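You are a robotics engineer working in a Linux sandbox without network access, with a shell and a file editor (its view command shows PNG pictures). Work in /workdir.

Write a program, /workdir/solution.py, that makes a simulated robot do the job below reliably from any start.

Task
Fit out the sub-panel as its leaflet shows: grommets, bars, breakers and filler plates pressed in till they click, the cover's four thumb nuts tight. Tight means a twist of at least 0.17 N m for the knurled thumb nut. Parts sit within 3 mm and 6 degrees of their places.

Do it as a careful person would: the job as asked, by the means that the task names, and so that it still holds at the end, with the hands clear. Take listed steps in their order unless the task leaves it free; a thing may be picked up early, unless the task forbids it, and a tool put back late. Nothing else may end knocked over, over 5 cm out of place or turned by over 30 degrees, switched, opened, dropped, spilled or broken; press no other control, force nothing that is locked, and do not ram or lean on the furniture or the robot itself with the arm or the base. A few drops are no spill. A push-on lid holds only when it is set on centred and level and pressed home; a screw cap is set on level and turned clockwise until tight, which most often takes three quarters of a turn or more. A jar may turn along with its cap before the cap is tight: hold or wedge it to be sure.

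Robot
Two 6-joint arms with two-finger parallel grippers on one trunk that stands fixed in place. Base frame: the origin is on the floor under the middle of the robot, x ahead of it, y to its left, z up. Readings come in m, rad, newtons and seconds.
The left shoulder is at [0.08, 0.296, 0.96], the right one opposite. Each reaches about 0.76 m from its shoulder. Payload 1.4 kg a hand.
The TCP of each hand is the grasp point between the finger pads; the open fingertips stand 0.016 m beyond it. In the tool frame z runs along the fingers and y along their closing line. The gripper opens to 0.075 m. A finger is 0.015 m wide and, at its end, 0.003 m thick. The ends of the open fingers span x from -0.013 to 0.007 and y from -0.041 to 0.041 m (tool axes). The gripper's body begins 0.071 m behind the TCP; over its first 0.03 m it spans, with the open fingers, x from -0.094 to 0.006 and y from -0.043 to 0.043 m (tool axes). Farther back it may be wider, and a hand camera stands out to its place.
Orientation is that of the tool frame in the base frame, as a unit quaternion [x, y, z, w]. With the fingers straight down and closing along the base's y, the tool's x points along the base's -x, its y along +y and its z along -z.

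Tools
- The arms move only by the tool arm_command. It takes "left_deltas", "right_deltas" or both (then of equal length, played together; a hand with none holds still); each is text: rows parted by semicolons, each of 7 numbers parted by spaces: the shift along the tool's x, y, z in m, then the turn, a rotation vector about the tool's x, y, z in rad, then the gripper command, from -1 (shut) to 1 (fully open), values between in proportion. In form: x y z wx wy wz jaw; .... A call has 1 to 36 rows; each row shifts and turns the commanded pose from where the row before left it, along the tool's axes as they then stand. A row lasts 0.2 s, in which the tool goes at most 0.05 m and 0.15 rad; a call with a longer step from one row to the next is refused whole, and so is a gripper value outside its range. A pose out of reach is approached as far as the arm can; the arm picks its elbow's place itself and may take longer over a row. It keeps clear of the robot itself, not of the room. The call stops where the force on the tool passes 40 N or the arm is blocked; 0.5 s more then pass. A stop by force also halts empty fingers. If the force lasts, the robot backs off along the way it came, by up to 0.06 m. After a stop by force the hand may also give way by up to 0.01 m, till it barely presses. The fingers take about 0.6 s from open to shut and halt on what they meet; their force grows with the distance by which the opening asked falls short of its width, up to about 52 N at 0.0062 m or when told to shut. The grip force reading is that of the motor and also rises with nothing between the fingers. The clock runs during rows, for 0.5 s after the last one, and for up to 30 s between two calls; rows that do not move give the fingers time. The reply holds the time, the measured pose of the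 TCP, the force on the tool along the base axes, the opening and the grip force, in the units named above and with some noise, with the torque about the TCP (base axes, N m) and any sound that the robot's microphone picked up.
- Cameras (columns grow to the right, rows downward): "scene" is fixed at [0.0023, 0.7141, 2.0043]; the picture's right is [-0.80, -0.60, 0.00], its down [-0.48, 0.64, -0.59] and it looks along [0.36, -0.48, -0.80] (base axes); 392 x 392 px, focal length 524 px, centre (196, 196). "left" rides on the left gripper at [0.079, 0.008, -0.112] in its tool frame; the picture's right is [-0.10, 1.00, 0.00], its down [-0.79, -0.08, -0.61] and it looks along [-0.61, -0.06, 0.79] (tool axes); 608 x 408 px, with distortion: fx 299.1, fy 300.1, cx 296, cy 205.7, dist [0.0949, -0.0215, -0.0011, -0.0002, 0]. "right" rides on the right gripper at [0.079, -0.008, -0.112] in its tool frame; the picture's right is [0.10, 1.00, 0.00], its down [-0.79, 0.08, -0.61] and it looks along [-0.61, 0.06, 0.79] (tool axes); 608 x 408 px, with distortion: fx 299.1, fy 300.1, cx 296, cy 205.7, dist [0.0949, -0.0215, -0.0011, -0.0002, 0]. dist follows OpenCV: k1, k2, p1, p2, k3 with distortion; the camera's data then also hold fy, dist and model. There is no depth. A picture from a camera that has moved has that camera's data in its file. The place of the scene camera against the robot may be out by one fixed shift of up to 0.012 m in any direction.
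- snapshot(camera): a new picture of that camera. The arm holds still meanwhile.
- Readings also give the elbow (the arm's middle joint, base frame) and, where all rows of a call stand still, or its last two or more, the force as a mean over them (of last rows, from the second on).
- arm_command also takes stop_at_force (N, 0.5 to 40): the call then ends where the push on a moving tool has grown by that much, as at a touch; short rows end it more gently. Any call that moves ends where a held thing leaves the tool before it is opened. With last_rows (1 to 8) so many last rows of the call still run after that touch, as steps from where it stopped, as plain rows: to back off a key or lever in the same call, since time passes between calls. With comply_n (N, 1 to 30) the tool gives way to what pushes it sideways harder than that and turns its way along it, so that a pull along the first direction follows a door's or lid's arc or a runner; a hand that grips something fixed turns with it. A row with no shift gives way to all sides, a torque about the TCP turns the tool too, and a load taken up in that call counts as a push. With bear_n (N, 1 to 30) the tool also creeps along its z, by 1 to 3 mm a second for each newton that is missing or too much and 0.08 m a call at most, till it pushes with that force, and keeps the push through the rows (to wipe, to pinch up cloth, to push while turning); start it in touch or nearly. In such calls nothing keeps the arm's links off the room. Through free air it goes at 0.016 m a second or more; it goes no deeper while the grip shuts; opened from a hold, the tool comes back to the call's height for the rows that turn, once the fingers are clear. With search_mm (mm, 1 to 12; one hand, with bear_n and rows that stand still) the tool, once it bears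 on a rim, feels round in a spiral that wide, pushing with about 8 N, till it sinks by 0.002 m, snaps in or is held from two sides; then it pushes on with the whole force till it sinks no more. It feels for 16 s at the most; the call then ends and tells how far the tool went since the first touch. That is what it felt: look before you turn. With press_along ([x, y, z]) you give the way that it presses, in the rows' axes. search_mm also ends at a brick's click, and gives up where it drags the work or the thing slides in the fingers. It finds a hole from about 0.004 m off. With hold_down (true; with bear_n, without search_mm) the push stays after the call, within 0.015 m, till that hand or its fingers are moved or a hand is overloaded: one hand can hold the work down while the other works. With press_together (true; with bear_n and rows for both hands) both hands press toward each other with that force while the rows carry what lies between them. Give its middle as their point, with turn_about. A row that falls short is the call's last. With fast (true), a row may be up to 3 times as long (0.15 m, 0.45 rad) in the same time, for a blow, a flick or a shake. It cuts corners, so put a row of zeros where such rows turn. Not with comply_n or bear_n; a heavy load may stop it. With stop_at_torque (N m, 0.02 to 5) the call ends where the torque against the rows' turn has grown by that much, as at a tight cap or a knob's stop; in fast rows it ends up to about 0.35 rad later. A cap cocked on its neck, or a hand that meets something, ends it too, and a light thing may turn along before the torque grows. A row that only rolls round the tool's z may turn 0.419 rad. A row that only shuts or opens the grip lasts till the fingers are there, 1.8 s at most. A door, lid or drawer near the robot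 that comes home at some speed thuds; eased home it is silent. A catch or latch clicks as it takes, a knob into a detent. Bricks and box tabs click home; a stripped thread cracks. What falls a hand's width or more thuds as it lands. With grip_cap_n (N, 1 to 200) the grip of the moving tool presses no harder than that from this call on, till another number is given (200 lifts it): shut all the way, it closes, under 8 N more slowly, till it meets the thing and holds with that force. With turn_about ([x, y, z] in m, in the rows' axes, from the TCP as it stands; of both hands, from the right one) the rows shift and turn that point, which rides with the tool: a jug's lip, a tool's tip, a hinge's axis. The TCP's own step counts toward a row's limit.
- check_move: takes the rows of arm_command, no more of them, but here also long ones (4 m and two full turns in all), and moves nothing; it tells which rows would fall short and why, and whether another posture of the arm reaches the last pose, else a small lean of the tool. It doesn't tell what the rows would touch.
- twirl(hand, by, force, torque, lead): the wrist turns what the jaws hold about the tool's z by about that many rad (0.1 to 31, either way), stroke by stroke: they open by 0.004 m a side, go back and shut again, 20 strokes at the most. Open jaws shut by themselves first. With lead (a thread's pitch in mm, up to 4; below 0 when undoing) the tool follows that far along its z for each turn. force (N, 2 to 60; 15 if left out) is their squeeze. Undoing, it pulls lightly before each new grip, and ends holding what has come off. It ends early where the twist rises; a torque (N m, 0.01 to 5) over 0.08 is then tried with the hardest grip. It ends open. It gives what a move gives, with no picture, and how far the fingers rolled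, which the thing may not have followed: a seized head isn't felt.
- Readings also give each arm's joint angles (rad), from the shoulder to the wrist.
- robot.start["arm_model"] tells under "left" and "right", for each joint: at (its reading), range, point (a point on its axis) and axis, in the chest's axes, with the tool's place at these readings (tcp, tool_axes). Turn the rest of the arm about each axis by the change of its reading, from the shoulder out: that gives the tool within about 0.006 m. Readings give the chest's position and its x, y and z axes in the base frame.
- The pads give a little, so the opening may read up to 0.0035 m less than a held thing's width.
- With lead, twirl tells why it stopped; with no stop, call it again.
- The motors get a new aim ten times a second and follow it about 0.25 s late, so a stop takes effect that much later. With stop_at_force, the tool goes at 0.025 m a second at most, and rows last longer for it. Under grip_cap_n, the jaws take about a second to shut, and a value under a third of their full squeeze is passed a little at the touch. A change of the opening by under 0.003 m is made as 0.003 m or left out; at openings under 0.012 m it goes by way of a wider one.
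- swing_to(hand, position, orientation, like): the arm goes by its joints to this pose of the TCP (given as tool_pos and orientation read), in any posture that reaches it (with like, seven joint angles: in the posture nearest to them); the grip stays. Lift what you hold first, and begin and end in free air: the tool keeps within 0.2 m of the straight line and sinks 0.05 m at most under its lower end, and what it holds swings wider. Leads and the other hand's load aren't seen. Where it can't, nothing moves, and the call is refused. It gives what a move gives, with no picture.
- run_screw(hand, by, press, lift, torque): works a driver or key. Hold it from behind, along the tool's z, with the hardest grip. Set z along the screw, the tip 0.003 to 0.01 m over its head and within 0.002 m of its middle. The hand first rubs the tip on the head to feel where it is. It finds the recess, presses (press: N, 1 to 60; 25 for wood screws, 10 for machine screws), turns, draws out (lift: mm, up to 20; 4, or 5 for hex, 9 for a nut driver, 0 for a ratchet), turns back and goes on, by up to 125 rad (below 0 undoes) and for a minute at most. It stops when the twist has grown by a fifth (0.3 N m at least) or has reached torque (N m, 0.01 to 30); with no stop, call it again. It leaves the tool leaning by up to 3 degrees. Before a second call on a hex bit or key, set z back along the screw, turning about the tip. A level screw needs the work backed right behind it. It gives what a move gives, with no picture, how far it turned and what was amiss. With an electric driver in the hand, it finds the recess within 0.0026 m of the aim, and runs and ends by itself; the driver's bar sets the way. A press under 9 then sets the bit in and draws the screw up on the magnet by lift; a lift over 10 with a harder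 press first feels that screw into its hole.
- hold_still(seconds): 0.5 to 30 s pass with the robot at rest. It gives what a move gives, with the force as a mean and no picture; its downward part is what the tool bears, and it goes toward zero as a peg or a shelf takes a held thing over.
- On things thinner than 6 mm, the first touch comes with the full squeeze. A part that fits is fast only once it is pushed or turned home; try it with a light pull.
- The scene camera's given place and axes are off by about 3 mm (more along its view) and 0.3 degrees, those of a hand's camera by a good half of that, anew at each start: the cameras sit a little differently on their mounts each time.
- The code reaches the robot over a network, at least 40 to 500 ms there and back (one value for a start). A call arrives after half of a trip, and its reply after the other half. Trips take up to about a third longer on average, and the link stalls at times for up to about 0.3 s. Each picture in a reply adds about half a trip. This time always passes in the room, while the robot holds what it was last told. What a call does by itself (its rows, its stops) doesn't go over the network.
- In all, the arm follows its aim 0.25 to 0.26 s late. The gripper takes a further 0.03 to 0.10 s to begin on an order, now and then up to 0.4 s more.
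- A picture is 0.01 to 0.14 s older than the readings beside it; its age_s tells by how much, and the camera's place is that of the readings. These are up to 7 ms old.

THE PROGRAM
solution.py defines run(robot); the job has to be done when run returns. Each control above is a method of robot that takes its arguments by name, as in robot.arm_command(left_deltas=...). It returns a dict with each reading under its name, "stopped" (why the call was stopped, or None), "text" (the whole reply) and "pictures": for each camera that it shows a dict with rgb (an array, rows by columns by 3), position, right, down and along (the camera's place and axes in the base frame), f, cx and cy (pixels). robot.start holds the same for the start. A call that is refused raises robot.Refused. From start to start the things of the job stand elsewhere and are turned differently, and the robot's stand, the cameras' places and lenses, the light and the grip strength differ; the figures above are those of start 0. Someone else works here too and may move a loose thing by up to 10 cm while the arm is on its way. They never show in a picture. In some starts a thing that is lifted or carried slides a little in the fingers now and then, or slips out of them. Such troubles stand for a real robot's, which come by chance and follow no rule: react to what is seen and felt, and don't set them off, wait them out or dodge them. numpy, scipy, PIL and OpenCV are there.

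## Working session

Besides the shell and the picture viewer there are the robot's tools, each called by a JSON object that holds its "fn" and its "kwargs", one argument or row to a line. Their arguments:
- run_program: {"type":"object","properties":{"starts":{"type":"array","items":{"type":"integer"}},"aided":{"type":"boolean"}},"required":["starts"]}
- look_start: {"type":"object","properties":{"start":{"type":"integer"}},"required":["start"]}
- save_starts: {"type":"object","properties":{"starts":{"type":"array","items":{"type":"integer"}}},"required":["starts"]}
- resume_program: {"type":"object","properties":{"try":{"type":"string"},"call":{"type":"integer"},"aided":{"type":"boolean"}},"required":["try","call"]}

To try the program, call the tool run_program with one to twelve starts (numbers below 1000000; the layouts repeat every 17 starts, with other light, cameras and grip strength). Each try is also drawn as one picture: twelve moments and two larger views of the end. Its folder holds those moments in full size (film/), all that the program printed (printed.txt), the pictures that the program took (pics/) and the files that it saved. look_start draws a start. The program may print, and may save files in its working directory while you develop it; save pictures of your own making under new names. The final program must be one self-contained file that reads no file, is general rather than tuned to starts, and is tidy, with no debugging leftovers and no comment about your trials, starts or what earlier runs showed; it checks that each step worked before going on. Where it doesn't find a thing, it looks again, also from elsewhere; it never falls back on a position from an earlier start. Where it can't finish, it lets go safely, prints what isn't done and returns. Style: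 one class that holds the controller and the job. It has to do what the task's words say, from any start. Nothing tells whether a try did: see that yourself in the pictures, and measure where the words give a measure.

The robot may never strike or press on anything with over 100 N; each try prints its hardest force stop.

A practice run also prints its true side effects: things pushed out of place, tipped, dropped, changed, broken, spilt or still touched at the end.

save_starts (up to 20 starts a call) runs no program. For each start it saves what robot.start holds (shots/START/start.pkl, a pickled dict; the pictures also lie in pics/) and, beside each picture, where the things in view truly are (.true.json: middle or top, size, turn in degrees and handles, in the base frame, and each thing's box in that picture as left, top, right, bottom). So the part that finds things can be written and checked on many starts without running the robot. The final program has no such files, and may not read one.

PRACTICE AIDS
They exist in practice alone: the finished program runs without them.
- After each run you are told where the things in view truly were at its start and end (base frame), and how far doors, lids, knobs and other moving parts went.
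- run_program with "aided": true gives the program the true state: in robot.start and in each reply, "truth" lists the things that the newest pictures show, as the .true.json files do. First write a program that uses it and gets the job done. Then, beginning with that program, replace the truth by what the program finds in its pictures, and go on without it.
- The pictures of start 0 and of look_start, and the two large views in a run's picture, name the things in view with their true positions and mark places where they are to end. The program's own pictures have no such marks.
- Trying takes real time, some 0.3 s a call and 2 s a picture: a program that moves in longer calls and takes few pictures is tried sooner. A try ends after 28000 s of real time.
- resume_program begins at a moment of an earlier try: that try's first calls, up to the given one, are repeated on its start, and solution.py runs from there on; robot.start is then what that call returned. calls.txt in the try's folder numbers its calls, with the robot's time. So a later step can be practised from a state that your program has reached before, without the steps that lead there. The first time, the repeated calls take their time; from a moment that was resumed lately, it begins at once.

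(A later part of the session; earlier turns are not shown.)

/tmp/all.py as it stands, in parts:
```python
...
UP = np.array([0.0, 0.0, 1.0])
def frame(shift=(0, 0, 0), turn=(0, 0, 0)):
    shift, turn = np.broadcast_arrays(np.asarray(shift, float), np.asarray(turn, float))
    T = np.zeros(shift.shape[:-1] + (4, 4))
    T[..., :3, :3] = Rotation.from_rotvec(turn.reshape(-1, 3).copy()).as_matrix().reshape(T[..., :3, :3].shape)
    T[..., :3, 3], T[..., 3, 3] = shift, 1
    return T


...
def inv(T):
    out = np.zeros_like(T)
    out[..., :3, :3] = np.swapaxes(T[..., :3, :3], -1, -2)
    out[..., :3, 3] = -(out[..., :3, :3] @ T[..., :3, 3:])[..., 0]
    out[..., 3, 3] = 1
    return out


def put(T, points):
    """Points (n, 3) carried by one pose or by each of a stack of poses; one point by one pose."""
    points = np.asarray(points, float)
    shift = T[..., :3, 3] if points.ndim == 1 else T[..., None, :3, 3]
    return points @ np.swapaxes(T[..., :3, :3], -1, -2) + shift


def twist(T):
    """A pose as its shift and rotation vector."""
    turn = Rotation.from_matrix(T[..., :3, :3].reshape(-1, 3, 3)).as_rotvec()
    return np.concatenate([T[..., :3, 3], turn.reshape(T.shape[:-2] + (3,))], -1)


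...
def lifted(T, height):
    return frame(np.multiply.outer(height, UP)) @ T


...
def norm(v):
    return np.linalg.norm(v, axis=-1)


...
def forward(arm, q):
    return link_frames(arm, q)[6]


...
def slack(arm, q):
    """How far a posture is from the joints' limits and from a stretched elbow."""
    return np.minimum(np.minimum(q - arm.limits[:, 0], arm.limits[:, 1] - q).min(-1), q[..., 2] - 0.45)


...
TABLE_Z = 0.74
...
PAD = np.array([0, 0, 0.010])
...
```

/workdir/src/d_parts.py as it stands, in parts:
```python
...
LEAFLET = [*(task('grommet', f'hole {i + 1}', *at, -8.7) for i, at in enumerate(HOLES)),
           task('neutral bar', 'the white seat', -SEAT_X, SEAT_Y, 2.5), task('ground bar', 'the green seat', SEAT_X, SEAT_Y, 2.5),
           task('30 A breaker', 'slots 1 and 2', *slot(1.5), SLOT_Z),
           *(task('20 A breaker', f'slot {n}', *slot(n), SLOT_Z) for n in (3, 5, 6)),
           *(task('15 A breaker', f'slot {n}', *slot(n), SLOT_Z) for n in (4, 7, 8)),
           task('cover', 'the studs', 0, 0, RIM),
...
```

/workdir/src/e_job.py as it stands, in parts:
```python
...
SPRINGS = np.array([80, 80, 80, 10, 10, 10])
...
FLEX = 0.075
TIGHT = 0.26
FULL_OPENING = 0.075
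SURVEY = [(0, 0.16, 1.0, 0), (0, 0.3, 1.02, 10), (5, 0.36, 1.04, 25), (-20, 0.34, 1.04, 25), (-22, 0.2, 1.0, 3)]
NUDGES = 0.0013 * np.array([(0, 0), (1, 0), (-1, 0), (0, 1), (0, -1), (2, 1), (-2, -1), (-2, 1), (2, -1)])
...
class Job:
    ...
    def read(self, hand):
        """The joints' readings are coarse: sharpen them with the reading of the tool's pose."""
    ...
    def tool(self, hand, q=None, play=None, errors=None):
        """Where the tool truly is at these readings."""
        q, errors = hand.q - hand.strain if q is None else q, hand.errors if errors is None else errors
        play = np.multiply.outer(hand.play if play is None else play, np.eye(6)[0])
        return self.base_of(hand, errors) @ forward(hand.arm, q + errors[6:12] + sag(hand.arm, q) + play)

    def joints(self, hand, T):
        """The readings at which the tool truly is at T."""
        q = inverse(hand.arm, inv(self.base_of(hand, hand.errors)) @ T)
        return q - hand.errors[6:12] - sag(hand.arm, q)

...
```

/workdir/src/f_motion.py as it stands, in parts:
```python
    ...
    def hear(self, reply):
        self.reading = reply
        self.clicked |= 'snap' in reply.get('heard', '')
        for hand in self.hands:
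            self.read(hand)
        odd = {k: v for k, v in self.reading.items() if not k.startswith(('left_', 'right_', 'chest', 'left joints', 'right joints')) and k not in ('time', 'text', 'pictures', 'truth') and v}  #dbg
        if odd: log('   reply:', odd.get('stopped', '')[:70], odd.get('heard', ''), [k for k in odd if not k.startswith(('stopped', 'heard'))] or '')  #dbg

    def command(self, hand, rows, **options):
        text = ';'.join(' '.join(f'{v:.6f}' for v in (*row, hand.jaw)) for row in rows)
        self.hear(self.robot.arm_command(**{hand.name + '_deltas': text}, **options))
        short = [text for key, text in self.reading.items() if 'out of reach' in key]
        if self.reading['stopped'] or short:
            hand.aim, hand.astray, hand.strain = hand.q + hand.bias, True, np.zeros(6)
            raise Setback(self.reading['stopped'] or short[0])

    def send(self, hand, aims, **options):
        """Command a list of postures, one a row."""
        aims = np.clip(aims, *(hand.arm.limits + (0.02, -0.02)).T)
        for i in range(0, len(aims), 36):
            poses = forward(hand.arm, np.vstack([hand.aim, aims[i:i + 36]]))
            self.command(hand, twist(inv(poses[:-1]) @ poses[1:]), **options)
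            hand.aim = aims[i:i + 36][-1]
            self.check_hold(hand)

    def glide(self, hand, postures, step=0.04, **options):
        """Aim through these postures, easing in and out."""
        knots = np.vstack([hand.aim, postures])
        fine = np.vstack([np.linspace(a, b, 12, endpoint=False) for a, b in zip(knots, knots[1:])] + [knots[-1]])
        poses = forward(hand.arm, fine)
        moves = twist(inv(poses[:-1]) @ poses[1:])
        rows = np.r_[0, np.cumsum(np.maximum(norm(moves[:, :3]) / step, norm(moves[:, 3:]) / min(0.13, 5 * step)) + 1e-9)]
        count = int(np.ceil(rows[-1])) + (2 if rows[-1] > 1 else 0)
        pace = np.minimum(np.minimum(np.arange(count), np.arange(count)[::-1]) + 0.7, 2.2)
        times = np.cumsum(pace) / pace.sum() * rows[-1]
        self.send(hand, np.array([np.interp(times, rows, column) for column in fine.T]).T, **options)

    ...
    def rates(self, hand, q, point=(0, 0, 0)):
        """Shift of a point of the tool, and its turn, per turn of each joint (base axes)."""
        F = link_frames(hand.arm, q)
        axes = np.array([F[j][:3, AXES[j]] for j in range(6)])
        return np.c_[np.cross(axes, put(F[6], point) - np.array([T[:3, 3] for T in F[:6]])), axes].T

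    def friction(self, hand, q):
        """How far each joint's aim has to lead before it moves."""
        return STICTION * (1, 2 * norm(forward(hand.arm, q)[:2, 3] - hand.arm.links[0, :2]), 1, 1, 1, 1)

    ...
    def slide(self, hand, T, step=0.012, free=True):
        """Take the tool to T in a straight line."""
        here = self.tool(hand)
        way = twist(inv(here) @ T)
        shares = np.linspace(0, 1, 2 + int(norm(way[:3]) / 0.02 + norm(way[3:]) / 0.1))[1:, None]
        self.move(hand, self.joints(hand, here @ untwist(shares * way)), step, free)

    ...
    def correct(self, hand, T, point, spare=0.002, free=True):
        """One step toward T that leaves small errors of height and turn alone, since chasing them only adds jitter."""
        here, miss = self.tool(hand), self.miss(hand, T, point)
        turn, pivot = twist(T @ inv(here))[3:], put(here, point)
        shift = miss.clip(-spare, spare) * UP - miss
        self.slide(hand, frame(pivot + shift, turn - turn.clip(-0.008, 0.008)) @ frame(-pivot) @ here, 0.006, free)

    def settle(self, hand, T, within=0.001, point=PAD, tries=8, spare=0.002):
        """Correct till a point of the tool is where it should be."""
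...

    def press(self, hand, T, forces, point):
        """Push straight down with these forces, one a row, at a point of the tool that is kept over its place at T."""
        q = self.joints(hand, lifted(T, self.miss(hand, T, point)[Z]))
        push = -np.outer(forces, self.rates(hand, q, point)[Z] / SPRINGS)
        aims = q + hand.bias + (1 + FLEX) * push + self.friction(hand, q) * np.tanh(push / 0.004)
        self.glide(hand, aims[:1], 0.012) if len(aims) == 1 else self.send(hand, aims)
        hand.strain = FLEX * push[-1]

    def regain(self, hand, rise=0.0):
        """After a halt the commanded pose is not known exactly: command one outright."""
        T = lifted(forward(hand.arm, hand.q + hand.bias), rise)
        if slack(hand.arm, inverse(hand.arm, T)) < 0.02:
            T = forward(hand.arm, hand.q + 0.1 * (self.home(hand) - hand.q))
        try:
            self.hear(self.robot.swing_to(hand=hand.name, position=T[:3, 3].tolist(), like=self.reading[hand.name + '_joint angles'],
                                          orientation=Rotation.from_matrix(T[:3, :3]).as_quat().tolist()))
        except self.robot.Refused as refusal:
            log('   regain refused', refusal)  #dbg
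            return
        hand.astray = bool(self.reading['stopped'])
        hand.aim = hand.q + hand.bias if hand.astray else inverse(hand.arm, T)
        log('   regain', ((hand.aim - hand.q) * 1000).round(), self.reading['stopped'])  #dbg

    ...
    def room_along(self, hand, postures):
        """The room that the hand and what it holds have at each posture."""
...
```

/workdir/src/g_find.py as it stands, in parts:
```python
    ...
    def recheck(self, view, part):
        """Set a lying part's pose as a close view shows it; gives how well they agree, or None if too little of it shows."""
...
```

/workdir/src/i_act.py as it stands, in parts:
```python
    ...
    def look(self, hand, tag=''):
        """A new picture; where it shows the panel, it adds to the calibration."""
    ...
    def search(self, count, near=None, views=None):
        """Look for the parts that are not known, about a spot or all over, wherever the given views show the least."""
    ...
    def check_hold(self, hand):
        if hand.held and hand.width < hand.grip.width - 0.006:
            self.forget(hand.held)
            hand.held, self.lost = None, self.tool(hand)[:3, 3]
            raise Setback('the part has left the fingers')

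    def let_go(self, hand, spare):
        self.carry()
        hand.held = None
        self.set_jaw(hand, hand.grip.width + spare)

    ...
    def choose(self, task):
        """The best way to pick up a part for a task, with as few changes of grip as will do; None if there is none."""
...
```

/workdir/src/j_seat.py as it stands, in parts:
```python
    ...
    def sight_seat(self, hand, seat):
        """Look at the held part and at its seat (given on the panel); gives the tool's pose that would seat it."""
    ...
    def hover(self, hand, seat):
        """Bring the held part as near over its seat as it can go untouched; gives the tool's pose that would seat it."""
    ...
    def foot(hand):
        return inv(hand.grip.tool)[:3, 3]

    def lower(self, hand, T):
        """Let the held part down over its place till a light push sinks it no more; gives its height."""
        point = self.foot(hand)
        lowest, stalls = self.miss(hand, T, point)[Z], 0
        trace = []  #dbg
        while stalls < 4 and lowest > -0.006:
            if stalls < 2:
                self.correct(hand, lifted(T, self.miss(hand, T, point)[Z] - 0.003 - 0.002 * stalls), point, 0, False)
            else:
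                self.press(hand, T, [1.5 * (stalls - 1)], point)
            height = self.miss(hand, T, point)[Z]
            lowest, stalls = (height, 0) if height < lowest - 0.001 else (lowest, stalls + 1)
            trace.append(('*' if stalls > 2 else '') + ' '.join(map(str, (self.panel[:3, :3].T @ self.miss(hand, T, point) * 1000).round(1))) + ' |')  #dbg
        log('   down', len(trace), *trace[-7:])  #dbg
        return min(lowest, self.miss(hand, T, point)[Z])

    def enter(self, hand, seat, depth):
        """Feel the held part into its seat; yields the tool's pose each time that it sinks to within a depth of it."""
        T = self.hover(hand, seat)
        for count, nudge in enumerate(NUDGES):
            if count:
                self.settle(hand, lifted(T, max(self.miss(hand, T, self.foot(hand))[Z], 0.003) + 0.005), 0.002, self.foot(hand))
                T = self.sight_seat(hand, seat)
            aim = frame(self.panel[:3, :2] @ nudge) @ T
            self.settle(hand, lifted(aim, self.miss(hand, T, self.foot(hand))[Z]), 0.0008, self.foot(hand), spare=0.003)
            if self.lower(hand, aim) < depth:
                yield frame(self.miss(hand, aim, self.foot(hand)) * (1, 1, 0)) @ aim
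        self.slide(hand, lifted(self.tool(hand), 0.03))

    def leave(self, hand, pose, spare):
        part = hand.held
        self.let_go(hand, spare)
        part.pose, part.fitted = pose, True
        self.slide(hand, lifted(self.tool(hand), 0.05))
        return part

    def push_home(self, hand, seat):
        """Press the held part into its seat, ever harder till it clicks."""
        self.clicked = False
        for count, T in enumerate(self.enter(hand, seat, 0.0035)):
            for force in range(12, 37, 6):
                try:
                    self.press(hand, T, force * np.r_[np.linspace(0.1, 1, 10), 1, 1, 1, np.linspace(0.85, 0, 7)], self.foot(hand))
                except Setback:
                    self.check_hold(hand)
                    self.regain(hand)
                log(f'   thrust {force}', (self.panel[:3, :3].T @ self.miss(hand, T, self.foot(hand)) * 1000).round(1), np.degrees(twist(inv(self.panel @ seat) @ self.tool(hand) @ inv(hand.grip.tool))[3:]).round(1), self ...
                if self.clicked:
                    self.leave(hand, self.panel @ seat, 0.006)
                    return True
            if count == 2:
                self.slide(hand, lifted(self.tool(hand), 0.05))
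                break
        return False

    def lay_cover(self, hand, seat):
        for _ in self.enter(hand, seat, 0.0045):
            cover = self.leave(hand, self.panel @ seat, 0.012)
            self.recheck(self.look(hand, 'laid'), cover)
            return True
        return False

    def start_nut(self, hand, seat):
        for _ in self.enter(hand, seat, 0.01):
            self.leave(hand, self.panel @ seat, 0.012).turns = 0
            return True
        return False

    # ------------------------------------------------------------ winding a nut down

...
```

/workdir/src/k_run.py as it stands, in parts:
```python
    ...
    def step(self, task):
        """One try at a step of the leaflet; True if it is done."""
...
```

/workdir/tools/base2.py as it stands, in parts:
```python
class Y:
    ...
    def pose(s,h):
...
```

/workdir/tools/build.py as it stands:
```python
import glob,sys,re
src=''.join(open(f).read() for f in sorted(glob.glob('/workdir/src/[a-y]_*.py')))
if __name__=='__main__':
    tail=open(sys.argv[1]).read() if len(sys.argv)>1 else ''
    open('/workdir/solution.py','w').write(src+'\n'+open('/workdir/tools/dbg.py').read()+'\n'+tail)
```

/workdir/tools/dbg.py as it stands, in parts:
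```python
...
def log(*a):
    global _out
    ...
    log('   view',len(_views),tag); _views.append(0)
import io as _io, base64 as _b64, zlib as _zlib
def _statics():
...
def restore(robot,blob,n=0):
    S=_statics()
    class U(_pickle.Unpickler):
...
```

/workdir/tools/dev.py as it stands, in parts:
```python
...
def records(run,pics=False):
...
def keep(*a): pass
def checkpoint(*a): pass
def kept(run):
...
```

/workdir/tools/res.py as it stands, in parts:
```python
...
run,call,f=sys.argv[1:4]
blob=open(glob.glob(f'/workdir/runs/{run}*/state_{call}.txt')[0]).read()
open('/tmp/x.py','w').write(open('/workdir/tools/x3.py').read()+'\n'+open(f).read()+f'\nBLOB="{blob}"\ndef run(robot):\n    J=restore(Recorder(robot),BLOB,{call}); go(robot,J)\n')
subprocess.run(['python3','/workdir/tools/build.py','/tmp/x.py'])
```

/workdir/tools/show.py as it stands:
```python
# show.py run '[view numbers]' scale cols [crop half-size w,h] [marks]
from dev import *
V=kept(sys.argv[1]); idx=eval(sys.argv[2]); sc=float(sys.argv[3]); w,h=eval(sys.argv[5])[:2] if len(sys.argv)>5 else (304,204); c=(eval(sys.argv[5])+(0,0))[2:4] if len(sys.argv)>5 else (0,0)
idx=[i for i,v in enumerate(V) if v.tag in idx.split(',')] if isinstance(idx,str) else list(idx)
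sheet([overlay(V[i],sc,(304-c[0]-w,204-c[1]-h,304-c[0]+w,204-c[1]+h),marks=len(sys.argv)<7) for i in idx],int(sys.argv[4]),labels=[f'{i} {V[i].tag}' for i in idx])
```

```bash
cd /workdir; export OMP_NUM_THREADS=1 OPENBLAS_NUM_THREADS=1; cd tools; python3 show.py 032_start8 '[36,46,50,54]' 1 2; cp /tmp/m.png /tmp/m1.png;  python3 show.py 032_start11 '[24,34]' 1 2; cp /tmp/m.png /tmp/m2.png
```

```text
(no output)
```

View /tmp/m1.png

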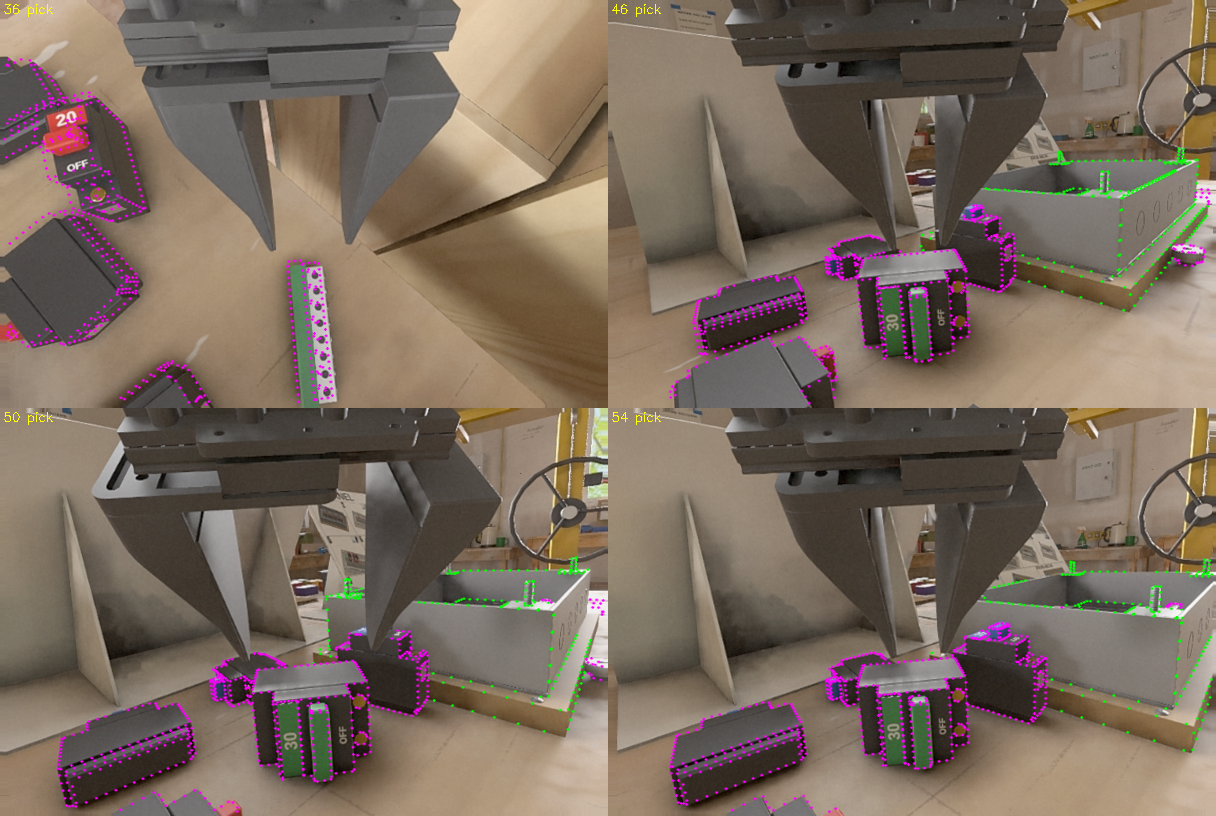

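View /tmp/m2.png

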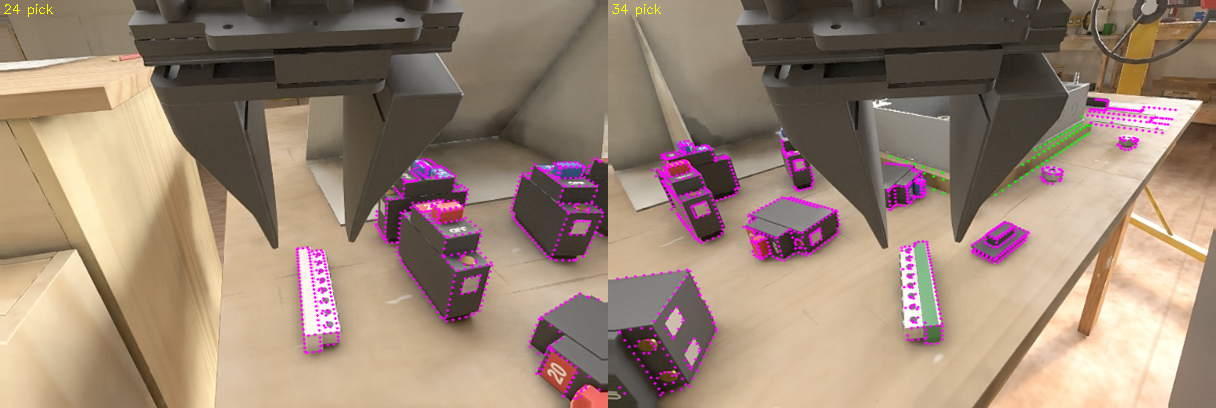

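```bash
cd /workdir/tools; export OMP_NUM_THREADS=1 OPENBLAS_NUM_THREADS=1; cat >> dev.py <<'EOF'
def state(run,call):
    G=globals()
    if 'restore' not in G:
        s=open('/workdir/tools/dbg.py').read(); exec(s[s.index('import io as _io'):].replace('def checkpoint','def _cp'),G); G['_pickle']=pickle; G['_n']=[0,0]
    return restore(None,open(glob.glob(f'/workdir/runs/{run}*/state_{call}.txt')[0]).read())
def states(run): return sorted(int(f.split('_')[-1][:-4]) for f in glob.glob(f'/workdir/runs/{run}*/state_*.txt'))
EOF
cat > /tmp/a.py <<'EOF'
import sys; sys.path.insert(0,'/workdir/tools')
from dev import *
for run,c,t in (('032_start8',434,4),('032_start11',254,3),('032_start11',314,4),('032_start6',600,8)):
    J=state(run,c); p=J.choose(LEAFLET[t]); T=p.pose@p.grip.tool
    tips=put(T,np.array([(-.0057,0,.015),(.0066,0,.015)])); print(run,p.hand.name,'tip h',((tips[:,2]-TABLE_Z)*1000).round(1),'lean',np.degrees(np.arccos(-T[2,2])).round(),'y.z',T[2,1].round(2),'pad in part',(put(p.grip.tool,PAD)*1000).round(1),p.grip.width,p.grip.worth, (put(p.grip.tool,np.array([(-.0057,0,.015),(.0066,0,.015)]))*1000).round(1).tolist())
EOF
python3 /tmp/a.py; cd ..; tools/seg 032_start11 548 573 'travel\|CHECK\|panel'; echo; tools/seg 032_start10 797 900 'travel\|CHECK\|panel\|settle\|view\|recheck' | head -50
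```

```text
032_start8 left tip h [3.2 8.2] lean 24.0 y.z -0.0 pad in part [32.   2.1 11. ] 0.022 1.0 [[35.2, -4.8, 11.0], [23.9, 0.2, 11.0]]
032_start11 left tip h [7.9 2.9] lean 24.0 y.z -0.0 pad in part [32.  -2.1 11. ] 0.022 1.0 [[24.8, 0.1, 11.0], [36.0, 5.1, 11.0]]
032_start11 left tip h [7.9 2.9] lean 24.0 y.z 0.0 pad in part [32.   2.1 11. ] 0.022 1.0 [[24.8, -0.1, 11.0], [36.0, -5.1, 11.0]]
032_start6 left tip h [ 9.9 11.2] lean 6.0 y.z -0.0 pad in part [ 3.2 19.5 32.5] 0.065 1.0 [[-2.3, 14.4, 32.5], [-1.0, 26.6, 32.5]]
548 RESULT 7 20 A breaker slot 5 True tries 1 cpu 2
548 pick 20 A breaker left depth 2 value 0.07 then hand over [0.456 0.371 0.751]
550 view 59 pick
550 recheck 20 A breaker 0.67 85/866 [1.4 -0.2 0.2] [0. 0. 3.]
550 identify 20 A breaker [0. -150. -224. -294.]
552 settle 0.8/0 [-0.3 0.8 0.1]
553 settle 0.7/1 [-0.2 0.7 0.9]
554 closed 10.3 of 10.4 51.3
556 view 60 held
556 held 0.80 77 [-1.7 0.2 -0.7 3.3 9.2 -3.9]
556 hand over left depth 2 value 0.07
559 view 61 offer
559 offered 0.73 116 [2.3 1. 1.2 3. -9.3 -11.1]
563 settle 2.7/-0 2.0/-0 1.9/1 0.9/0 [0.6 -0.6 0.3]
564 settle 0.9/1 [0.9 0. 0.5]
565 closed 48.4 of 50.0 52.2
569 view 62 taken
569 held 0.63 141 [0.9 -0.1 -1.7 0.1 2.8 -2.]
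569 hand over right depth 1 value 0.12
571 reply: stopped in row 1 (right hand): the held thing left the tool; the comma thud 
571 SETBACK slot 6 stopped in row 1 (right hand): the held thing left the tool; the commanded pose is now the measured one
572 regain [-2. 6. -9. 7. 2. 1.] None
572 FORGET 20 A breaker [0.399 0.02 0.99]
572 SEARCH 3 [0.39549635 -0.02160562 1.00907486] ['20 A breaker']

797 RESULT 9 15 A breaker slot 4 True tries 1 cpu 132
797 pick 15 A breaker left depth 2 value 0.07 then hand over [0.477 0.193 0.752]
799 identify 15 A breaker [-226. -313. 0. -158.]
810 closed 63.5 of 65.0 50.9
812 held 0.61 140 [1.4 -0.1 -1.7 0.5 0.5 1.1]
812 hand over left depth 2 value 0.07
815 offered 0.55 198 [2.3 0.8 -1.2 -4.3 0.9 3.5]
824 closed 24.7 of 24.5 50.9
828 held 0.44 165 [-2.1 0.2 -3.2 3.7 129. 1.8]
828 held 0.45 153 [-0.8 0.2 0.9 3.8 -27.6 1.8]
828 hand over right depth 1 value 0.10
831 offered 0.50 202 [0. -2.2 -1.4 6.4 -12.6 14.1]
836 closed 18.1 of 18.4 51.0
840 held 0.48 183 [-1.5 0.4 -1.3 -1.8 103.6 8.3]
840 held 0.56 184 [-2.2 0.1 4.7 -1.3 160.4 3.7]
840 stand left depth 2 value 0.07
846 pick 15 A breaker left depth 2 value 0.11 then seat [0.281 -0.091 0.777]
848 identify 15 A breaker [-671. -1315. 0. -729.]
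857 closed 18.1 of 18.4 50.9
859 held 0.67 193 [-3.1 0.4 -1.8 -5.1 8.9 14.9]
859 stand left depth 2 value 0.04
865 pick 15 A breaker left depth 2 value 0.09 then seat [0.28 -0.09 0.778]
867 identify 15 A breaker [-672. -1320. 0. -732.]
872 closed 18.1 of 18.4 51.1
874 held 0.68 189 [-1.5 0.4 -2.6 -5.1 11.7 13.6]
874 stand left depth 2 value 0.04
882 pick 15 A breaker left depth 2 value 0.06 then seat [0.281 -0.088 0.777]
884 identify 15 A breaker [-665. -1325. 0. -742.]
890 closed 18.1 of 18.4 51.0
892 held 0.70 185 [-1.2 0.3 -1.1 -2.2 17.5 7.4]
892 stand left depth 2 value 0.03
899 SETBACK slot 7 the part was not brought to its seat
899 pick 15 A breaker left depth 2 value 0.04 then seat [0.281 -0.089 0.777]
```

```bash
cd /workdir/tools; export OMP_NUM_THREADS=1 OPENBLAS_NUM_THREADS=1; cat > /tmp/a.py <<'EOF'
import sys; sys.path.insert(0,'/workdir/tools')
from dev import *
for run,a,b,h in (('032_start11',258,262,'left'),('032_start11',564,572,'right'),('032_start10',1094,1102,'left')):
    R=records(run); print(run)
    for i in range(a,b+1):
        n,k,r=R[i]
        if n!='snapshot': print(' ',i,n[:5],r['time'],len(k.get(h+'_deltas','').split(';')) if h+'_deltas' in k else '-',r[h+'_tool_pos'],r[h+'_width'],r[h+'_grip_force'],r[h+'_force'],r.get('heard',''),(r['stopped'] or '')[:20])
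EOF
python3 /tmp/a.py; cd ..; grep -A8 "^\[262 \|^\[323 " runs/032_start11/log.txt | grep found; tools/seg 032_start10 1085 1102 'CHECK\|panel\|settle'; cd tools; python3 show.py 032_start11 '[61,62]' 1 2
```

```text
032_start11
  258 arm_c 412.4 4 [0.5273, 0.5219, 0.7806] 0.0326 0.1 [-0.6, 0.3, 0.6]  
  259 arm_c 413.8 4 [0.529, 0.5228, 0.7637] 0.0326 0.0 [0.9, 0.4, 0.8]  
  260 arm_c 414.9 1 [0.529, 0.5225, 0.7635] 0.022 52.2 [-0.8, -0.2, 1.8]  
  261 arm_c 416.7 8 [0.5282, 0.5222, 0.8047] 0.0 39.8 [1.1, 0.6, -2.5]  stopped in row 7 (le
  262 swing 417.5 - [0.5268, 0.5216, 0.8077] 0.0 40.3 [4.3, 2.0, -0.5]  
032_start11
  564 arm_c 914.8 5 [0.4108, -0.0276, 1.0123] 0.0614 0.1 [-2.9, -0.1, 1.1]  
  565 arm_c 916.3 1 [0.4107, -0.0273, 1.0118] 0.0484 52.2 [-0.9, -1.0, 0.9]  
  566 arm_c 917.3 - [0.4119, -0.0271, 1.0085] 0.0484 51.7 [-0.8, -1.2, 0.1]  
  567 arm_c 919.6 - [0.4125, -0.0268, 1.0071] 0.0484 51.5 [0.4, -0.3, -0.9]  
  568 arm_c 922.4 - [0.4124, -0.0267, 1.0069] 0.0484 51.2 [0.2, 0.2, 0.3]  
  570 arm_c 926.3 11 [0.3969, -0.0154, 1.0131] 0.0484 51.3 [-3.6, -1.2, -2.4]  
  571 arm_c 927.0 - [0.3973, -0.0152, 1.0156] 0.0 36.2 [-1.9, -0.5, -1.7] thud stopped in row 1 (ri
  572 swing 927.8 - [0.3978, -0.0157, 1.0157] 0.0 36.4 [0.3, 0.2, -0.8]  
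032_start10
  1094 arm_c 2328.6 1 [0.4759, -0.0714, 0.8631] 0.0181 50.4 [-2.4, 2.3, 2.6]  
  1095 arm_c 2333.2 20 [0.4786, -0.0727, 0.8632] 0.0181 51.3 [1.4, -2.4, -1.9]  
  1096 arm_c 2337.8 20 [0.4795, -0.0731, 0.8627] 0.0181 50.9 [4.0, -3.6, -0.5]  
  1097 arm_c 2342.4 20 [0.479, -0.0723, 0.8625] 0.0181 50.7 [0.4, 2.0, -1.7]  
  1098 arm_c 2345.2 20 [0.4825, -0.0724, 0.8605] 0.0181 50.6 [-1.6, 3.7, 1.7]  stopped in row 12 (l
  1099 swing 2346.0 - [0.4851, -0.0708, 0.8617] 0.0181 51.0 [-1.6, 1.2, -0.7]  
  1100 arm_c 2363.3 15 [0.3394, -0.0807, 0.9072] 0.0188 51.3 [7.5, 1.2, -0.8]  
  1101 arm_c 2366.4 13 [0.2575, -0.0785, 0.8294] 0.0 38.3 [-1.7, 0.5, 0.3]  stopped in row 13 (l
  1102 swing 2367.2 - [0.2395, -0.0737, 0.8303] 0.0 38.7 [1.7, -2.3, -1.7]  
[268 425] found neutral bar [0.558 0.507 0.748] 0.75 17947
[329 534] found ground bar [0.36  0.284 0.748] 0.80 23253
1094 down 24 1.3 0.5 2.1 | 1.4 0.6 1.9 | 0.5 -0.4 1.8 | 0.8 -0.5 1.6 | 1.7 0.6 1.7 | *1.5 0.4 2.0 | *1.6 0.7 2.2 |
1095 thrust 12 [0.3 2.3 0.7] [0.4 -0.1 0.2] False
1096 thrust 18 [1.1 3.6 0.3] [0.7 -0.3 0.2] False
1097 thrust 24 [0.1 2.8 0.1] [0.6 -0.1 0.2] False
1098 reply: stopped in row 12 (left hand): the arm was blocked; the commanded pose ['stops so far']
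1099 reply: ['stops so far']
1099 regain [2. -13. 2. -9. 1. 1.] None
1099 thrust 30 [-0.9 11. -0.4] [2.2 -0.3 0.7] False
1099 SETBACK slot 7 row 20 steps farther than a row can; nothing moved
1099 stand left depth 2 value 0.01
1099 travel left way 1 room -18 ends [-2. 16.]
1100 reply: ['stops so far']
1101 reply: stopped in row 13 (left hand): the held thing left the tool; the comma ['stops so far']
1101 SETBACK slot 7 stopped in row 13 (left hand): the held thing left the tool; the commanded pose is now the measured one
1101 FORGET 15 A breaker [0.486 -0.071 0.879]
1102 reply: ['stops so far']
1102 regain [-3. -14. 2. -1. 9. -11.] None
1102 SEARCH 3 [0.26142141 -0.07511702 0.82321717] ['15 A breaker', 'filler plate']
1102 travel left way 1 room 1 ends [16. 16.]
```

View /tmp/m.png

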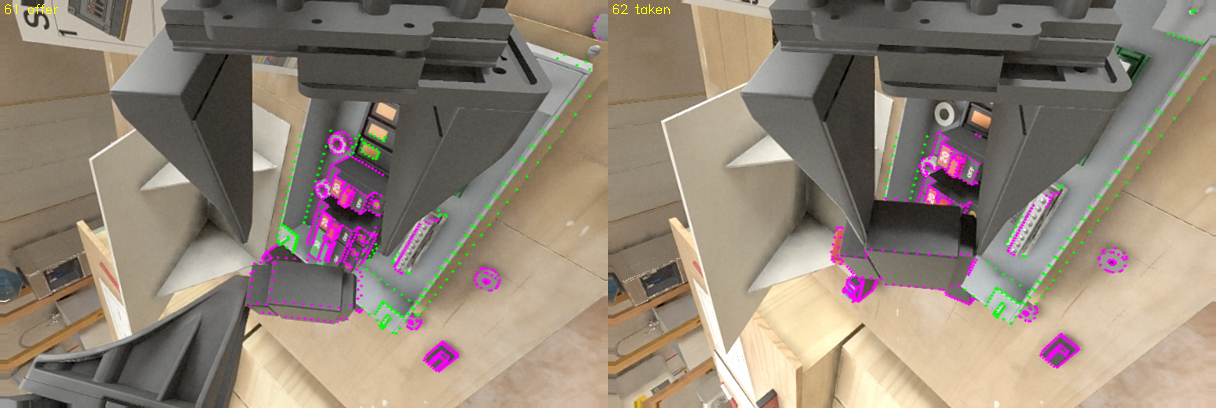

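```bash
cd /workdir; cat > tools/stat.py <<'EOF'
import sys,glob,re
for f in sorted(glob.glob(f'/workdir/runs/{sys.argv[1]}*/log.txt'),key=lambda f:int(f.split('start')[1].split('/')[0])):
    out=[];downs=0;force='';extra=''
    for l in open(f):
        if ' down ' in l and '|' in l: downs+=1
        m=re.search(r'thrust (\d+) .* True',l)
        if m: force=m.group(1)
        if re.search(r'\] hand over',l): extra+='h'
        if re.search(r'\] stand',l): extra+='s'
        if 'SETBACK' in l: extra+='D' if 'left the' in l else 'm' if 'missed' in l else 'n' if 'within reach' in l else '!'
        if 'FAILED' in l: extra+='F'
        if 'FORGET' in l and 0: extra+='f'
        m=re.search(r'wound ([\d.]+)',l)
        if m: force='t'+m.group(1)
        m=re.search(r'\[\d+ (\d+)\] RESULT (\d+).*(True|False)',l)
        if m: out.append(f"{m.group(2)}:{extra}{downs}{'/'+force if force else ''}{'' if m.group(3)=='True' else 'XX'}"); downs=0;force=extra=''; t=m.group(1)
    print(f.split('/')[-2][4:],*out,'|',extra,t if out else '')
EOF
mv tools/stat.py tools/stats.py; python3 tools/stats.py 032; tools/seg 032_start6 680 840 'CHECK\|panel\|settle\|view\|recheck\|travel' | sed 's/down \([0-9]*\) .*| \(.* |.* |\)$/down \1 \2/' | head -48
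```

```text
start6 0:1/18 1:s3/12 2:s!!!3/18 3:h1/18 4:h5/18 5:h1/24 6:1/24 7:h1/18 8:mh1/18 9:F8/18 10:hh1/12 11:nnnnn!n0XX 12:nhh1 13:1/t6.1 14:1/t6.2 15:1/t6.1 16:n1/t6.2 17:nFs10/18 18:nn!nnnn0XX |  3753
start8 0:5/18 1:5/12 2:7/12 3:3/12 4:mh1/18 5:mmms1/18 6:s1/18 7:h1/18 8:hh2/18 9:1/18 10:h1/12 11:hh2/18 12:1 13:1/t6.1 14:!5/t6.8 15:!!!!!!!0XX 16:1/t7.0 17:s1/18 18:s2/24 |  3597
start10 0:7/12 1:3/12 2:2/18 3:h1/24 4:s1/18 5:h1/24 6:h1/24 7:h1/18 8:nnhh1/12 9:hh1/24 10:hhssss!sssss!ssss!sDnsn!1XX 11:nnFFF!hhF36XX |  3697
start11 0:5/12 1:2/12 2:4/18 3:Dh1/12 4:mh1/18 5:s1/24 6:1/18 7:1/12 8:hhDnnn!nn0XX 9:1/18 10:h1/18 11:s1/12 12:hhFFFFFFF63XX |  3444
680 RESULT 8 20 A breaker slot 6 True tries 2 cpu 34
680 pick 15 A breaker left depth 1 value 0.17 then seat [0.489 0.263 0.777]
683 identify 15 A breaker [-847. -1441. 0. -725.]
689 closed 18.0 of 18.4 60.0
691 held 0.62 181 [-2.7 -0.2 -0.4 -3.3 6. 3.7]
691 seat left depth 0 value 0.23
693 held 0.59 179 [-0. -0.1 0.2 -1.3 3.4 1.9]
693 local 0.65 402 [-0.4 0.6 -0.7 -0.2 -0.3 1.9]
696 held 0.63 180 [0. -0.1 0.1 -0.4 2.7 1.4]
696 local 0.66 429 [0.5 -0.2 -0.3 0.3 -0.1 -1.]
714 down 15 *1.1 1.4 55.0 | *1.3 1.7 55.1 |
716 held 0.62 182 [0.2 -0.1 -0. -0.7 18.9 0.9]
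716 local 0.68 432 [1.2 -0.5 -0.1 0.5 -0.4 -2.2]
726 down 7 *0.3 0.9 54.9 | *0.4 1.1 55.3 |
731 held 0.61 196 [0. -0. 0.3 -0.8 13.9 0.9]
731 local 0.69 434 [0.8 -0.5 -0.8 0.1 0.4 -1.6]
748 down 9 *2.5 3.0 56.2 | *2.9 3.0 56.4 |
750 held 0.62 189 [-0.1 -0.1 0.1 0. 2.1 -0.4]
750 local 0.68 434 [0.5 -0. 0.2 0.8 -0.6 -0.3]
756 down 6 *2.2 1.6 55.4 | *2.5 1.4 55.6 |
758 held 0.63 189 [0. -0. 0.1 -0.2 5. 0.9]
758 local 0.67 436 [-0.2 0.1 0.5 1.1 -0.9 0.2]
788 down 23 *0.8 0.8 2.9 | *1.1 0.8 3.1 |
789 thrust 12 [0.2 2.8 1.2] [0.4 -0.1 0.3] False
790 thrust 18 [-0.6 2.9 1.3] [0.7 -0.2 0.2] False
791 thrust 24 [-0.8 2.6 0.9] [0.5 -0. 0.3] False
792 thrust 30 [-1.3 2.8 1.] [0.7 -0. 0.3] False
793 reply: stopped in row 12 (left hand): the arm was blocked; the commanded pose ['stops so far']
794 reply: ['stops so far']
794 regain [-1. -6. -5. -4. -4. 2.] None
794 thrust 36 [-0.3 5.7 0.9] [1.2 -0.1 0.1] False
795 reply: ['stops so far']
796 reply: ['stops so far']
797 reply: ['stops so far']
798 reply: ['stops so far']
799 reply: ['stops so far']
800 held 0.62 160 [0.3 -0. 0.8 0.1 -52.2 -2.2]
800 local 0.68 396 [0.4 -0. 0. 1.7 -0.1 -0.7]
801 reply: ['stops so far']
802 reply: ['stops so far']
803 reply: ['stops so far']
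804 reply: ['stops so far']
805 reply: ['stops so far']
806 reply: ['stops so far']
807 reply: ['stops so far']
808 reply: ['stops so far']
809 reply: ['stops so far']
810 reply: ['stops so far']
```

```bash
cd /workdir; python3 - <<'EOF'
import glob,re,numpy as np
np.set_printoptions(suppress=True,linewidth=200)
from collections import defaultdict
D=defaultdict(list);H=defaultdict(list);ST=defaultdict(list)
for f in sorted(glob.glob('runs/032*/log.txt')):
    task=None;closed=False
    for l in open(f):
        m=re.search(r'CHECKPOINT \d+ task (\d+)',l)
        if m: task=int(m.group(1)); kind='grom' if task<3 else 'bar' if task<5 else 'brk' if task<12 else 'cover' if task==12 else 'nut' if task<17 else 'fill'
        m=re.search(r'thrust (\d+) \[(.*?)\] \[(.*?)\] True',l)
        if m: D[kind].append(np.array(m.group(2).split(),float))
        if ' closed ' in l: closed=True
        m=re.search(r' held [\d.]+ \d+ \[(.*?)\]',l)
        if m and closed: H[kind].append(np.array(m.group(1).split(),float)); closed=False
        if ' down ' in l and '|' in l: ST[kind].append(float(l.split('|')[-2].split()[-1]))
for k in D: print(k,'seated',len(D[k]),np.mean(D[k],0).round(1),np.std(D[k],0).round(1))
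for k in H: print(k,'held',len(H[k]),np.mean(H[k],0).round(1),np.std(H[k],0).round(1))
for k in ST: print(k,np.sort(ST[k]).round(0).astype(int).tolist()[:75])
EOF
tools/seg 032_start8 1270 1430 'CHECK\|panel\|settle\|view\|recheck\|travel\|stops so\|regain\|gripped\|held\|local' | sed 's/down \([0-9]*\) .*| \(.* |.* |\)$/down \1 \2/' | tail -22
```

```text
grom seated 12 [-0.5 -0.7  0.4] [0.5 0.4 0.6]
bar seated 8 [0.2 0.  0.7] [0.6 0.5 1.4]
brk seated 24 [-0.1 -0.6 -1.8] [1.  1.  0.6]
fill seated 3 [-0.2 -0.3 -2.4] [0.6 0.9 1.3]
grom held 14 [-0.6 -0.   0.2  0.1  0.1 -0.1] [1.  0.1 1.  0.3 7.7 0.2]
bar held 15 [-0.4 -0.  -0.1 -0.5  2.6 -2.2] [ 1.3  0.3  0.7  1.5 15.2  5.2]
brk held 69 [-0.2  0.  -1.2 -0.3  9.2  2. ] [ 1.9  0.3  1.7  2.9 36.7  7. ]
cover held 9 [ 0.6 -0.2 -0.2  1.7 15.9 -1.3] [ 1.   0.5  0.4  4.5 25.   2.2]
nut held 7 [ 0.4 -0.  -0.  -0.  -2.4  0. ] [0.9 0.1 0.5 0.1 8.8 0. ]
fill held 7 [ 1.2  0.  -1.8  0.2  9.2  0.4] [ 0.3  0.2  0.4  0.9 16.4  1.6]
grom [0, 0, 1, 1, 2, 2, 2, 2, 2, 2, 2, 2, 8, 8, 8, 8, 8, 8, 8, 9, 9, 9, 9, 9, 9, 9, 9, 9, 9, 9, 9, 9, 9, 9, 9, 9, 9, 9, 10, 10, 10, 10, 10, 10, 10, 10, 10]
bar [0, 1, 2, 2, 2, 2, 3, 3, 4, 4, 5, 6, 6, 7]
brk [-2, -2, -2, -1, -1, -1, -1, -1, -1, -1, -1, 0, 0, 0, 0, 0, 0, 0, 0, 0, 0, 0, 1, 1, 1, 2, 3, 3, 3, 5, 28, 28, 29, 29, 29, 30, 30, 30, 30, 30, 30, 30, 30, 30, 30, 30, 30, 30, 30, 30, 30, 30, 30, 30, 31, 31, 31, 31, 31, 31, 31, 31, 31, 31, 31, 32, 55, 55, 56, 56]
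cover [1, 1, 5, 6, 6, 6, 6, 6, 6, 6, 7, 7, 7, 7, 7, 7, 7, 7, 7, 7, 7, 7, 7, 7, 8, 8, 8, 8, 8, 8, 8, 8, 8, 8, 8, 8, 9, 9, 9, 9, 9, 10, 10, 10, 10, 14, 14, 15, 16, 17, 17, 17, 17, 18, 18, 18, 18, 18, 19, 19, 19, 19, 19, 19, 19]
nut [6, 6, 6, 7, 7, 7, 9, 18, 18, 18, 18]
fill [-1, 1, 1, 5, 6, 6, 6, 6, 6, 6, 6, 6, 7]
1283 down 6 *0.3 0.4 17.5 | *-0.1 0.5 18.2 |
1300 down 7 *-1.0 -0.1 17.8 | *-0.8 0.1 17.7 |
1318 down 13 *0.2 -0.4 6.6 | *-0.2 0.1 7.2 |
1320 arc right 165 lean 18
1335 stroke 0.0 [0.16 -0.14 0.06] [-4. -29. 58. -40. 18. 4.] [-0. -0.1 0.7]
1344 stroke 0.5 [0.03 0.05 0.03] [-6. -4. 47. -41. 13. 6.] [-0.1 -0.2 4.5]
1353 stroke 0.9 [0.09 -0.04 0.04] [-5. -4. 57. -45. 15. 6.] [0.2 -1.2 8.1]
1362 stroke 1.4 [0.06 -0.12 0.02] [-5. -13. 34. -22. 20. -1.] [-0.7 -0. -2.5]
1371 stroke 1.8 [0.04 -0.01 0.04] [-5. 8. 9. -16. 15. 3.] [0.2 -0.8 3.3]
1379 stroke 2.3 [0.05 0.14 0.09] [-6. -9. 37. -25. 17. -3.] [0.2 -0.3 0.3]
1388 stroke 2.8 [0.04 -0.01 0.07] [-7. 2. 42. -29. 16. 6.] [-0.3 -0.3 3.3]
1393 stroke 3.2 [0.13 -0.09 0.02] [-5. 6. 12. -7. 17. 7.] [-0. -1. -0.3]
1402 stroke 3.7 [0.07 -0.03 0.04] [-5. -7. 46. -41. 22. 9.] [-0.3 0.1 5.8]
1410 stroke 4.1 [0.05 0. 0.09] [-3. -12. 45. -37. 20. 7.] [0.2 -1.3 1.3]
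1419 stroke 4.6 [0.15 -0.09 0.05] [-4. -21. 58. -43. 21. 2.] [-0. -0.7 1.4]
1427 SETBACK stud 2 the nut is not between the fingers
1427 arc right 165 lean 18
```

```bash
cd /workdir; cat > tools/ed.py <<'EOF'
import glob
def path(k): return glob.glob(f'/workdir/src/{k}_*.py')[0]
def sub(k,a,b,n=1):
    f=path(k); s=open(f).read(); assert a in s,(f,a); open(f,'w').write(s.replace(a,b,n))
def cut(k,a,b,new):
    f=path(k); s=open(f).read(); i=s.index(a); j=s.index(b,i+1) if b else len(s); open(f,'w').write(s[:i]+new+s[j:])
EOF
cd tools; python3 - <<'EOF'
from ed import *
sub('f',"not k.startswith(('stopped', 'heard'))] or '')","not k.startswith(('stopped', 'heard'))] or '')")
sub('f',"'chest', 'left joints', 'right joints'))","'chest', 'left joints', 'right joints', 'stops so'))")
cut('f',"    def send(","    def glide(",'''    def send(self, hand, aims, **options):
        """Command a list of postures, one a row unless that is too long a step."""
        knots = np.vstack([hand.aim, np.clip(aims, *(hand.arm.limits + (0.02, -0.02)).T)])
        aims = np.vstack([np.linspace(a, b, 2 + int(rows))[1:] for a, b, rows in zip(knots, knots[1:], self.rows(hand, knots, 0.046, 0.143))])
        for i in range(0, len(aims), 36):
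            poses = forward(hand.arm, np.vstack([hand.aim, aims[i:i + 36]]))
            self.command(hand, twist(inv(poses[:-1]) @ poses[1:]), **options)
            hand.aim = aims[i:i + 36][-1]
            self.check_hold(hand)

    @staticmethod
    def rows(hand, postures, shift, turn):
        """How many rows of this size it takes from each posture to the next."""
        poses = forward(hand.arm, postures)
        moves = twist(inv(poses[:-1]) @ poses[1:])
        return np.maximum(norm(moves[:, :3]) / shift, norm(moves[:, 3:]) / turn)

''')
sub('f','''        poses = forward(hand.arm, fine)
        moves = twist(inv(poses[:-1]) @ poses[1:])
        rows = np.r_[0, np.cumsum(np.maximum(norm(moves[:, :3]) / step, norm(moves[:, 3:]) / min(0.13, 5 * step)) + 1e-9)]
''','''        rows = np.r_[0, np.cumsum(self.rows(hand, fine, step, min(0.13, 5 * step)) + 1e-9)]
''')
cut('f',"    def press(","    def regain(",'''    def press(self, hand, T, forces, point):
        """Push with these forces, one a row, at a point of the tool that is kept over its place at T."""
        q = self.joints(hand, lifted(T, self.miss(hand, T, point)[Z]))
        push = forces @ self.rates(hand, q, point)[:3] / SPRINGS
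        self.send(hand, q + hand.bias + (1 + FLEX) * push + self.friction(hand, q) * np.tanh(push / 0.004))
        hand.strain = FLEX * push[-1]

    def withdraw(self, hand, distance=0.035):
        """Draw the fingers back along themselves, or upward where the arm can't."""
        tools = lifted(self.tool(hand) @ frame(np.outer((1, 0.6, 0.3, 0), -distance * UP)), distance * np.array((0, 0.4, 0.7, 1)))
        self.slide(hand, tools[self.comfort(hand, self.joints(hand, tools)).argmax()])

    def comfort(self, hand, postures):
        """From below 0 to 1: how safely postures are within reach and clear of things."""
        return np.minimum(slack(hand.arm, postures) / 0.1, self.room_along(hand, postures) / 0.008).clip(max=1)

''')
cut('j',"    def lower(","    def leave(",'''    def lower(self, hand, T):
        """Let the held part down over its place till a light push sinks it no more; gives its height."""
        point = self.foot(hand)
        lowest, stalls = self.miss(hand, T, point)[Z], 0
        trace = []  #dbg
        while stalls < 3 and lowest > -0.006:
            if stalls < 2:
                self.correct(hand, lifted(T, self.miss(hand, T, point)[Z] - 0.003 - 0.001 * stalls), point, 0, False)
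            else:
                self.press(hand, T, np.outer((1, 2, 2), -UP), point)
            height = self.miss(hand, T, point)[Z]
            lowest, stalls = (height, 0) if height < lowest - 0.001 else (lowest, stalls + 1)
            trace.append(' '.join(map(str, (self.panel[:3, :3].T @ self.miss(hand, T, point) * 1000).round(1))) + ' |')  #dbg
        log('   down', len(trace), *trace[-2:])  #dbg
        return self.miss(hand, T, point)[Z]

    def wiggle(self, hand, T, sway):
        """Rub the held part round over its seat under a light load, so that it drops in where it is caught on a rim."""
        angle, size = np.arange(34) * 0.55, np.r_[np.linspace(0.25, 1, 30), 0.75, 0.5, 0.25, 0] * sway
        self.press(hand, T, np.c_[size * np.cos(angle), size * np.sin(angle), np.full(34, -2.0)], self.foot(hand))
        log('   wiggled', (self.panel[:3, :3].T @ self.miss(hand, T, self.foot(hand)) * 1000).round(1))  #dbg
        return self.miss(hand, T, self.foot(hand))[Z]

    def enter(self, hand, seat, depth, sway):
        """Feel the held part into its seat; yields the tool's pose each time that it sinks to within a depth of it."""
        T = self.hover(hand, seat)
        for count, nudge in enumerate(NUDGES):
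            if count:
                self.slide(hand, lifted(self.tool(hand), 0.008))
                T = self.sight_seat(hand, seat)
            aim = frame(self.panel[:3, :2] @ nudge) @ T
            self.settle(hand, lifted(aim, self.miss(hand, T, self.foot(hand))[Z]), 0.001, self.foot(hand), 5, 0.003)
            height = self.lower(hand, aim)
            for _ in range(3):
                if sway and height > -0.0005:
                    before, height = height, self.wiggle(hand, aim, sway)
                    if height < depth or height > before - 0.0015:
                        break
                    height = self.lower(hand, aim)
            miss = self.miss(hand, T, self.foot(hand))
            if height < depth and norm(miss[:2]) < 0.005:
                yield frame(miss * (1, 1, 0)) @ T

''')
cut('j',"    def leave(","    # ------------------------------------------------------------ winding",'''    def leave(self, hand, pose, spare):
        part = hand.held
        self.let_go(hand, spare)
        part.pose, part.fitted = pose, True
        self.withdraw(hand)
        return part

    def push_home(self, hand, seat):
        """Press the held part into its seat, ever harder till it clicks."""
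        self.clicked, ramp = False, np.r_[np.linspace(0.1, 1, 10), 1, 1, 1, np.linspace(0.85, 0, 7)]
        for hardest, T in zip((25, 30, 36), self.enter(hand, seat, 0.003, SWAY)):
            for force in np.linspace(14, hardest, 3):
                try:
                    self.press(hand, T, np.outer(force * ramp, -UP), self.foot(hand))
                except Setback:
                    self.check_hold(hand)
                    self.regain(hand)
                log(f'   thrust {force:.0f}', (self.panel[:3, :3].T @ self.miss(hand, T, self.foot(hand)) * 1000).round(1), np.degrees(twist(inv(self.panel @ seat) @ self.tool(hand) @ inv(hand.grip.tool))[3:]).round(1), self.clicked)  #dbg
                if self.clicked:
                    self.leave(hand, self.panel @ seat, 0.005)
                    return True
        return False

    def lay_cover(self, hand, seat):
        for _ in self.enter(hand, seat, 0.004, SWAY):
            cover = self.leave(hand, self.panel @ seat, 0.012)
            self.recheck(self.look(hand, 'laid'), cover)
            return True
        return False

    def start_nut(self, hand, seat):
        for _ in self.enter(hand, seat, 0.011, 0):
            self.leave(hand, self.panel @ seat, 0.012).turns = 0
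            return True
        return False

''')
sub('e',"TIGHT = 0.26\n","TIGHT = 0.26\nSWAY = 3.5\n")
EOF
ls ../runs/032_start8/state_* | sed 's/.*_//' | sort -n | head -8 | tr '\n' ' '; grep -h "CHECKPOINT.*brought" ../runs/032_start6/log.txt | tr '\n' ' '; grep -h "CHECKPOINT.*brought" ../runs/032_start8/log.txt | head -3
```

```text
33.txt 41.txt 131.txt 143.txt 229.txt 240.txt 369.txt 377.txt [32 52] CHECKPOINT 32 brought [99 168] CHECKPOINT 99 brought [209 330] CHECKPOINT 209 brought [304 469] CHECKPOINT 304 brought [358 553] CHECKPOINT 358 brought [474 699] CHECKPOINT 474 brought [518 777] CHECKPOINT 518 brought [573 864] CHECKPOINT 573 brought [646 1015] CHECKPOINT 646 brought [691 1086] CHECKPOINT 691 brought [839 1296] CHECKPOINT 839 brought [932 1462] CHECKPOINT 932 brought [1165 1970] CHECKPOINT 1165 brought [1228 2050] CHECKPOINT 1228 brought [1327 2293] CHECKPOINT 1327 brought [1485 2604] CHECKPOINT 1485 brought [1605 2905] CHECKPOINT 1605 brought [1717 3192] CHECKPOINT 1717 brought [1905 3462] CHECKPOINT 1905 brought [41 107] CHECKPOINT 41 brought
[143 267] CHECKPOINT 143 brought
[240 419] CHECKPOINT 240 brought
```

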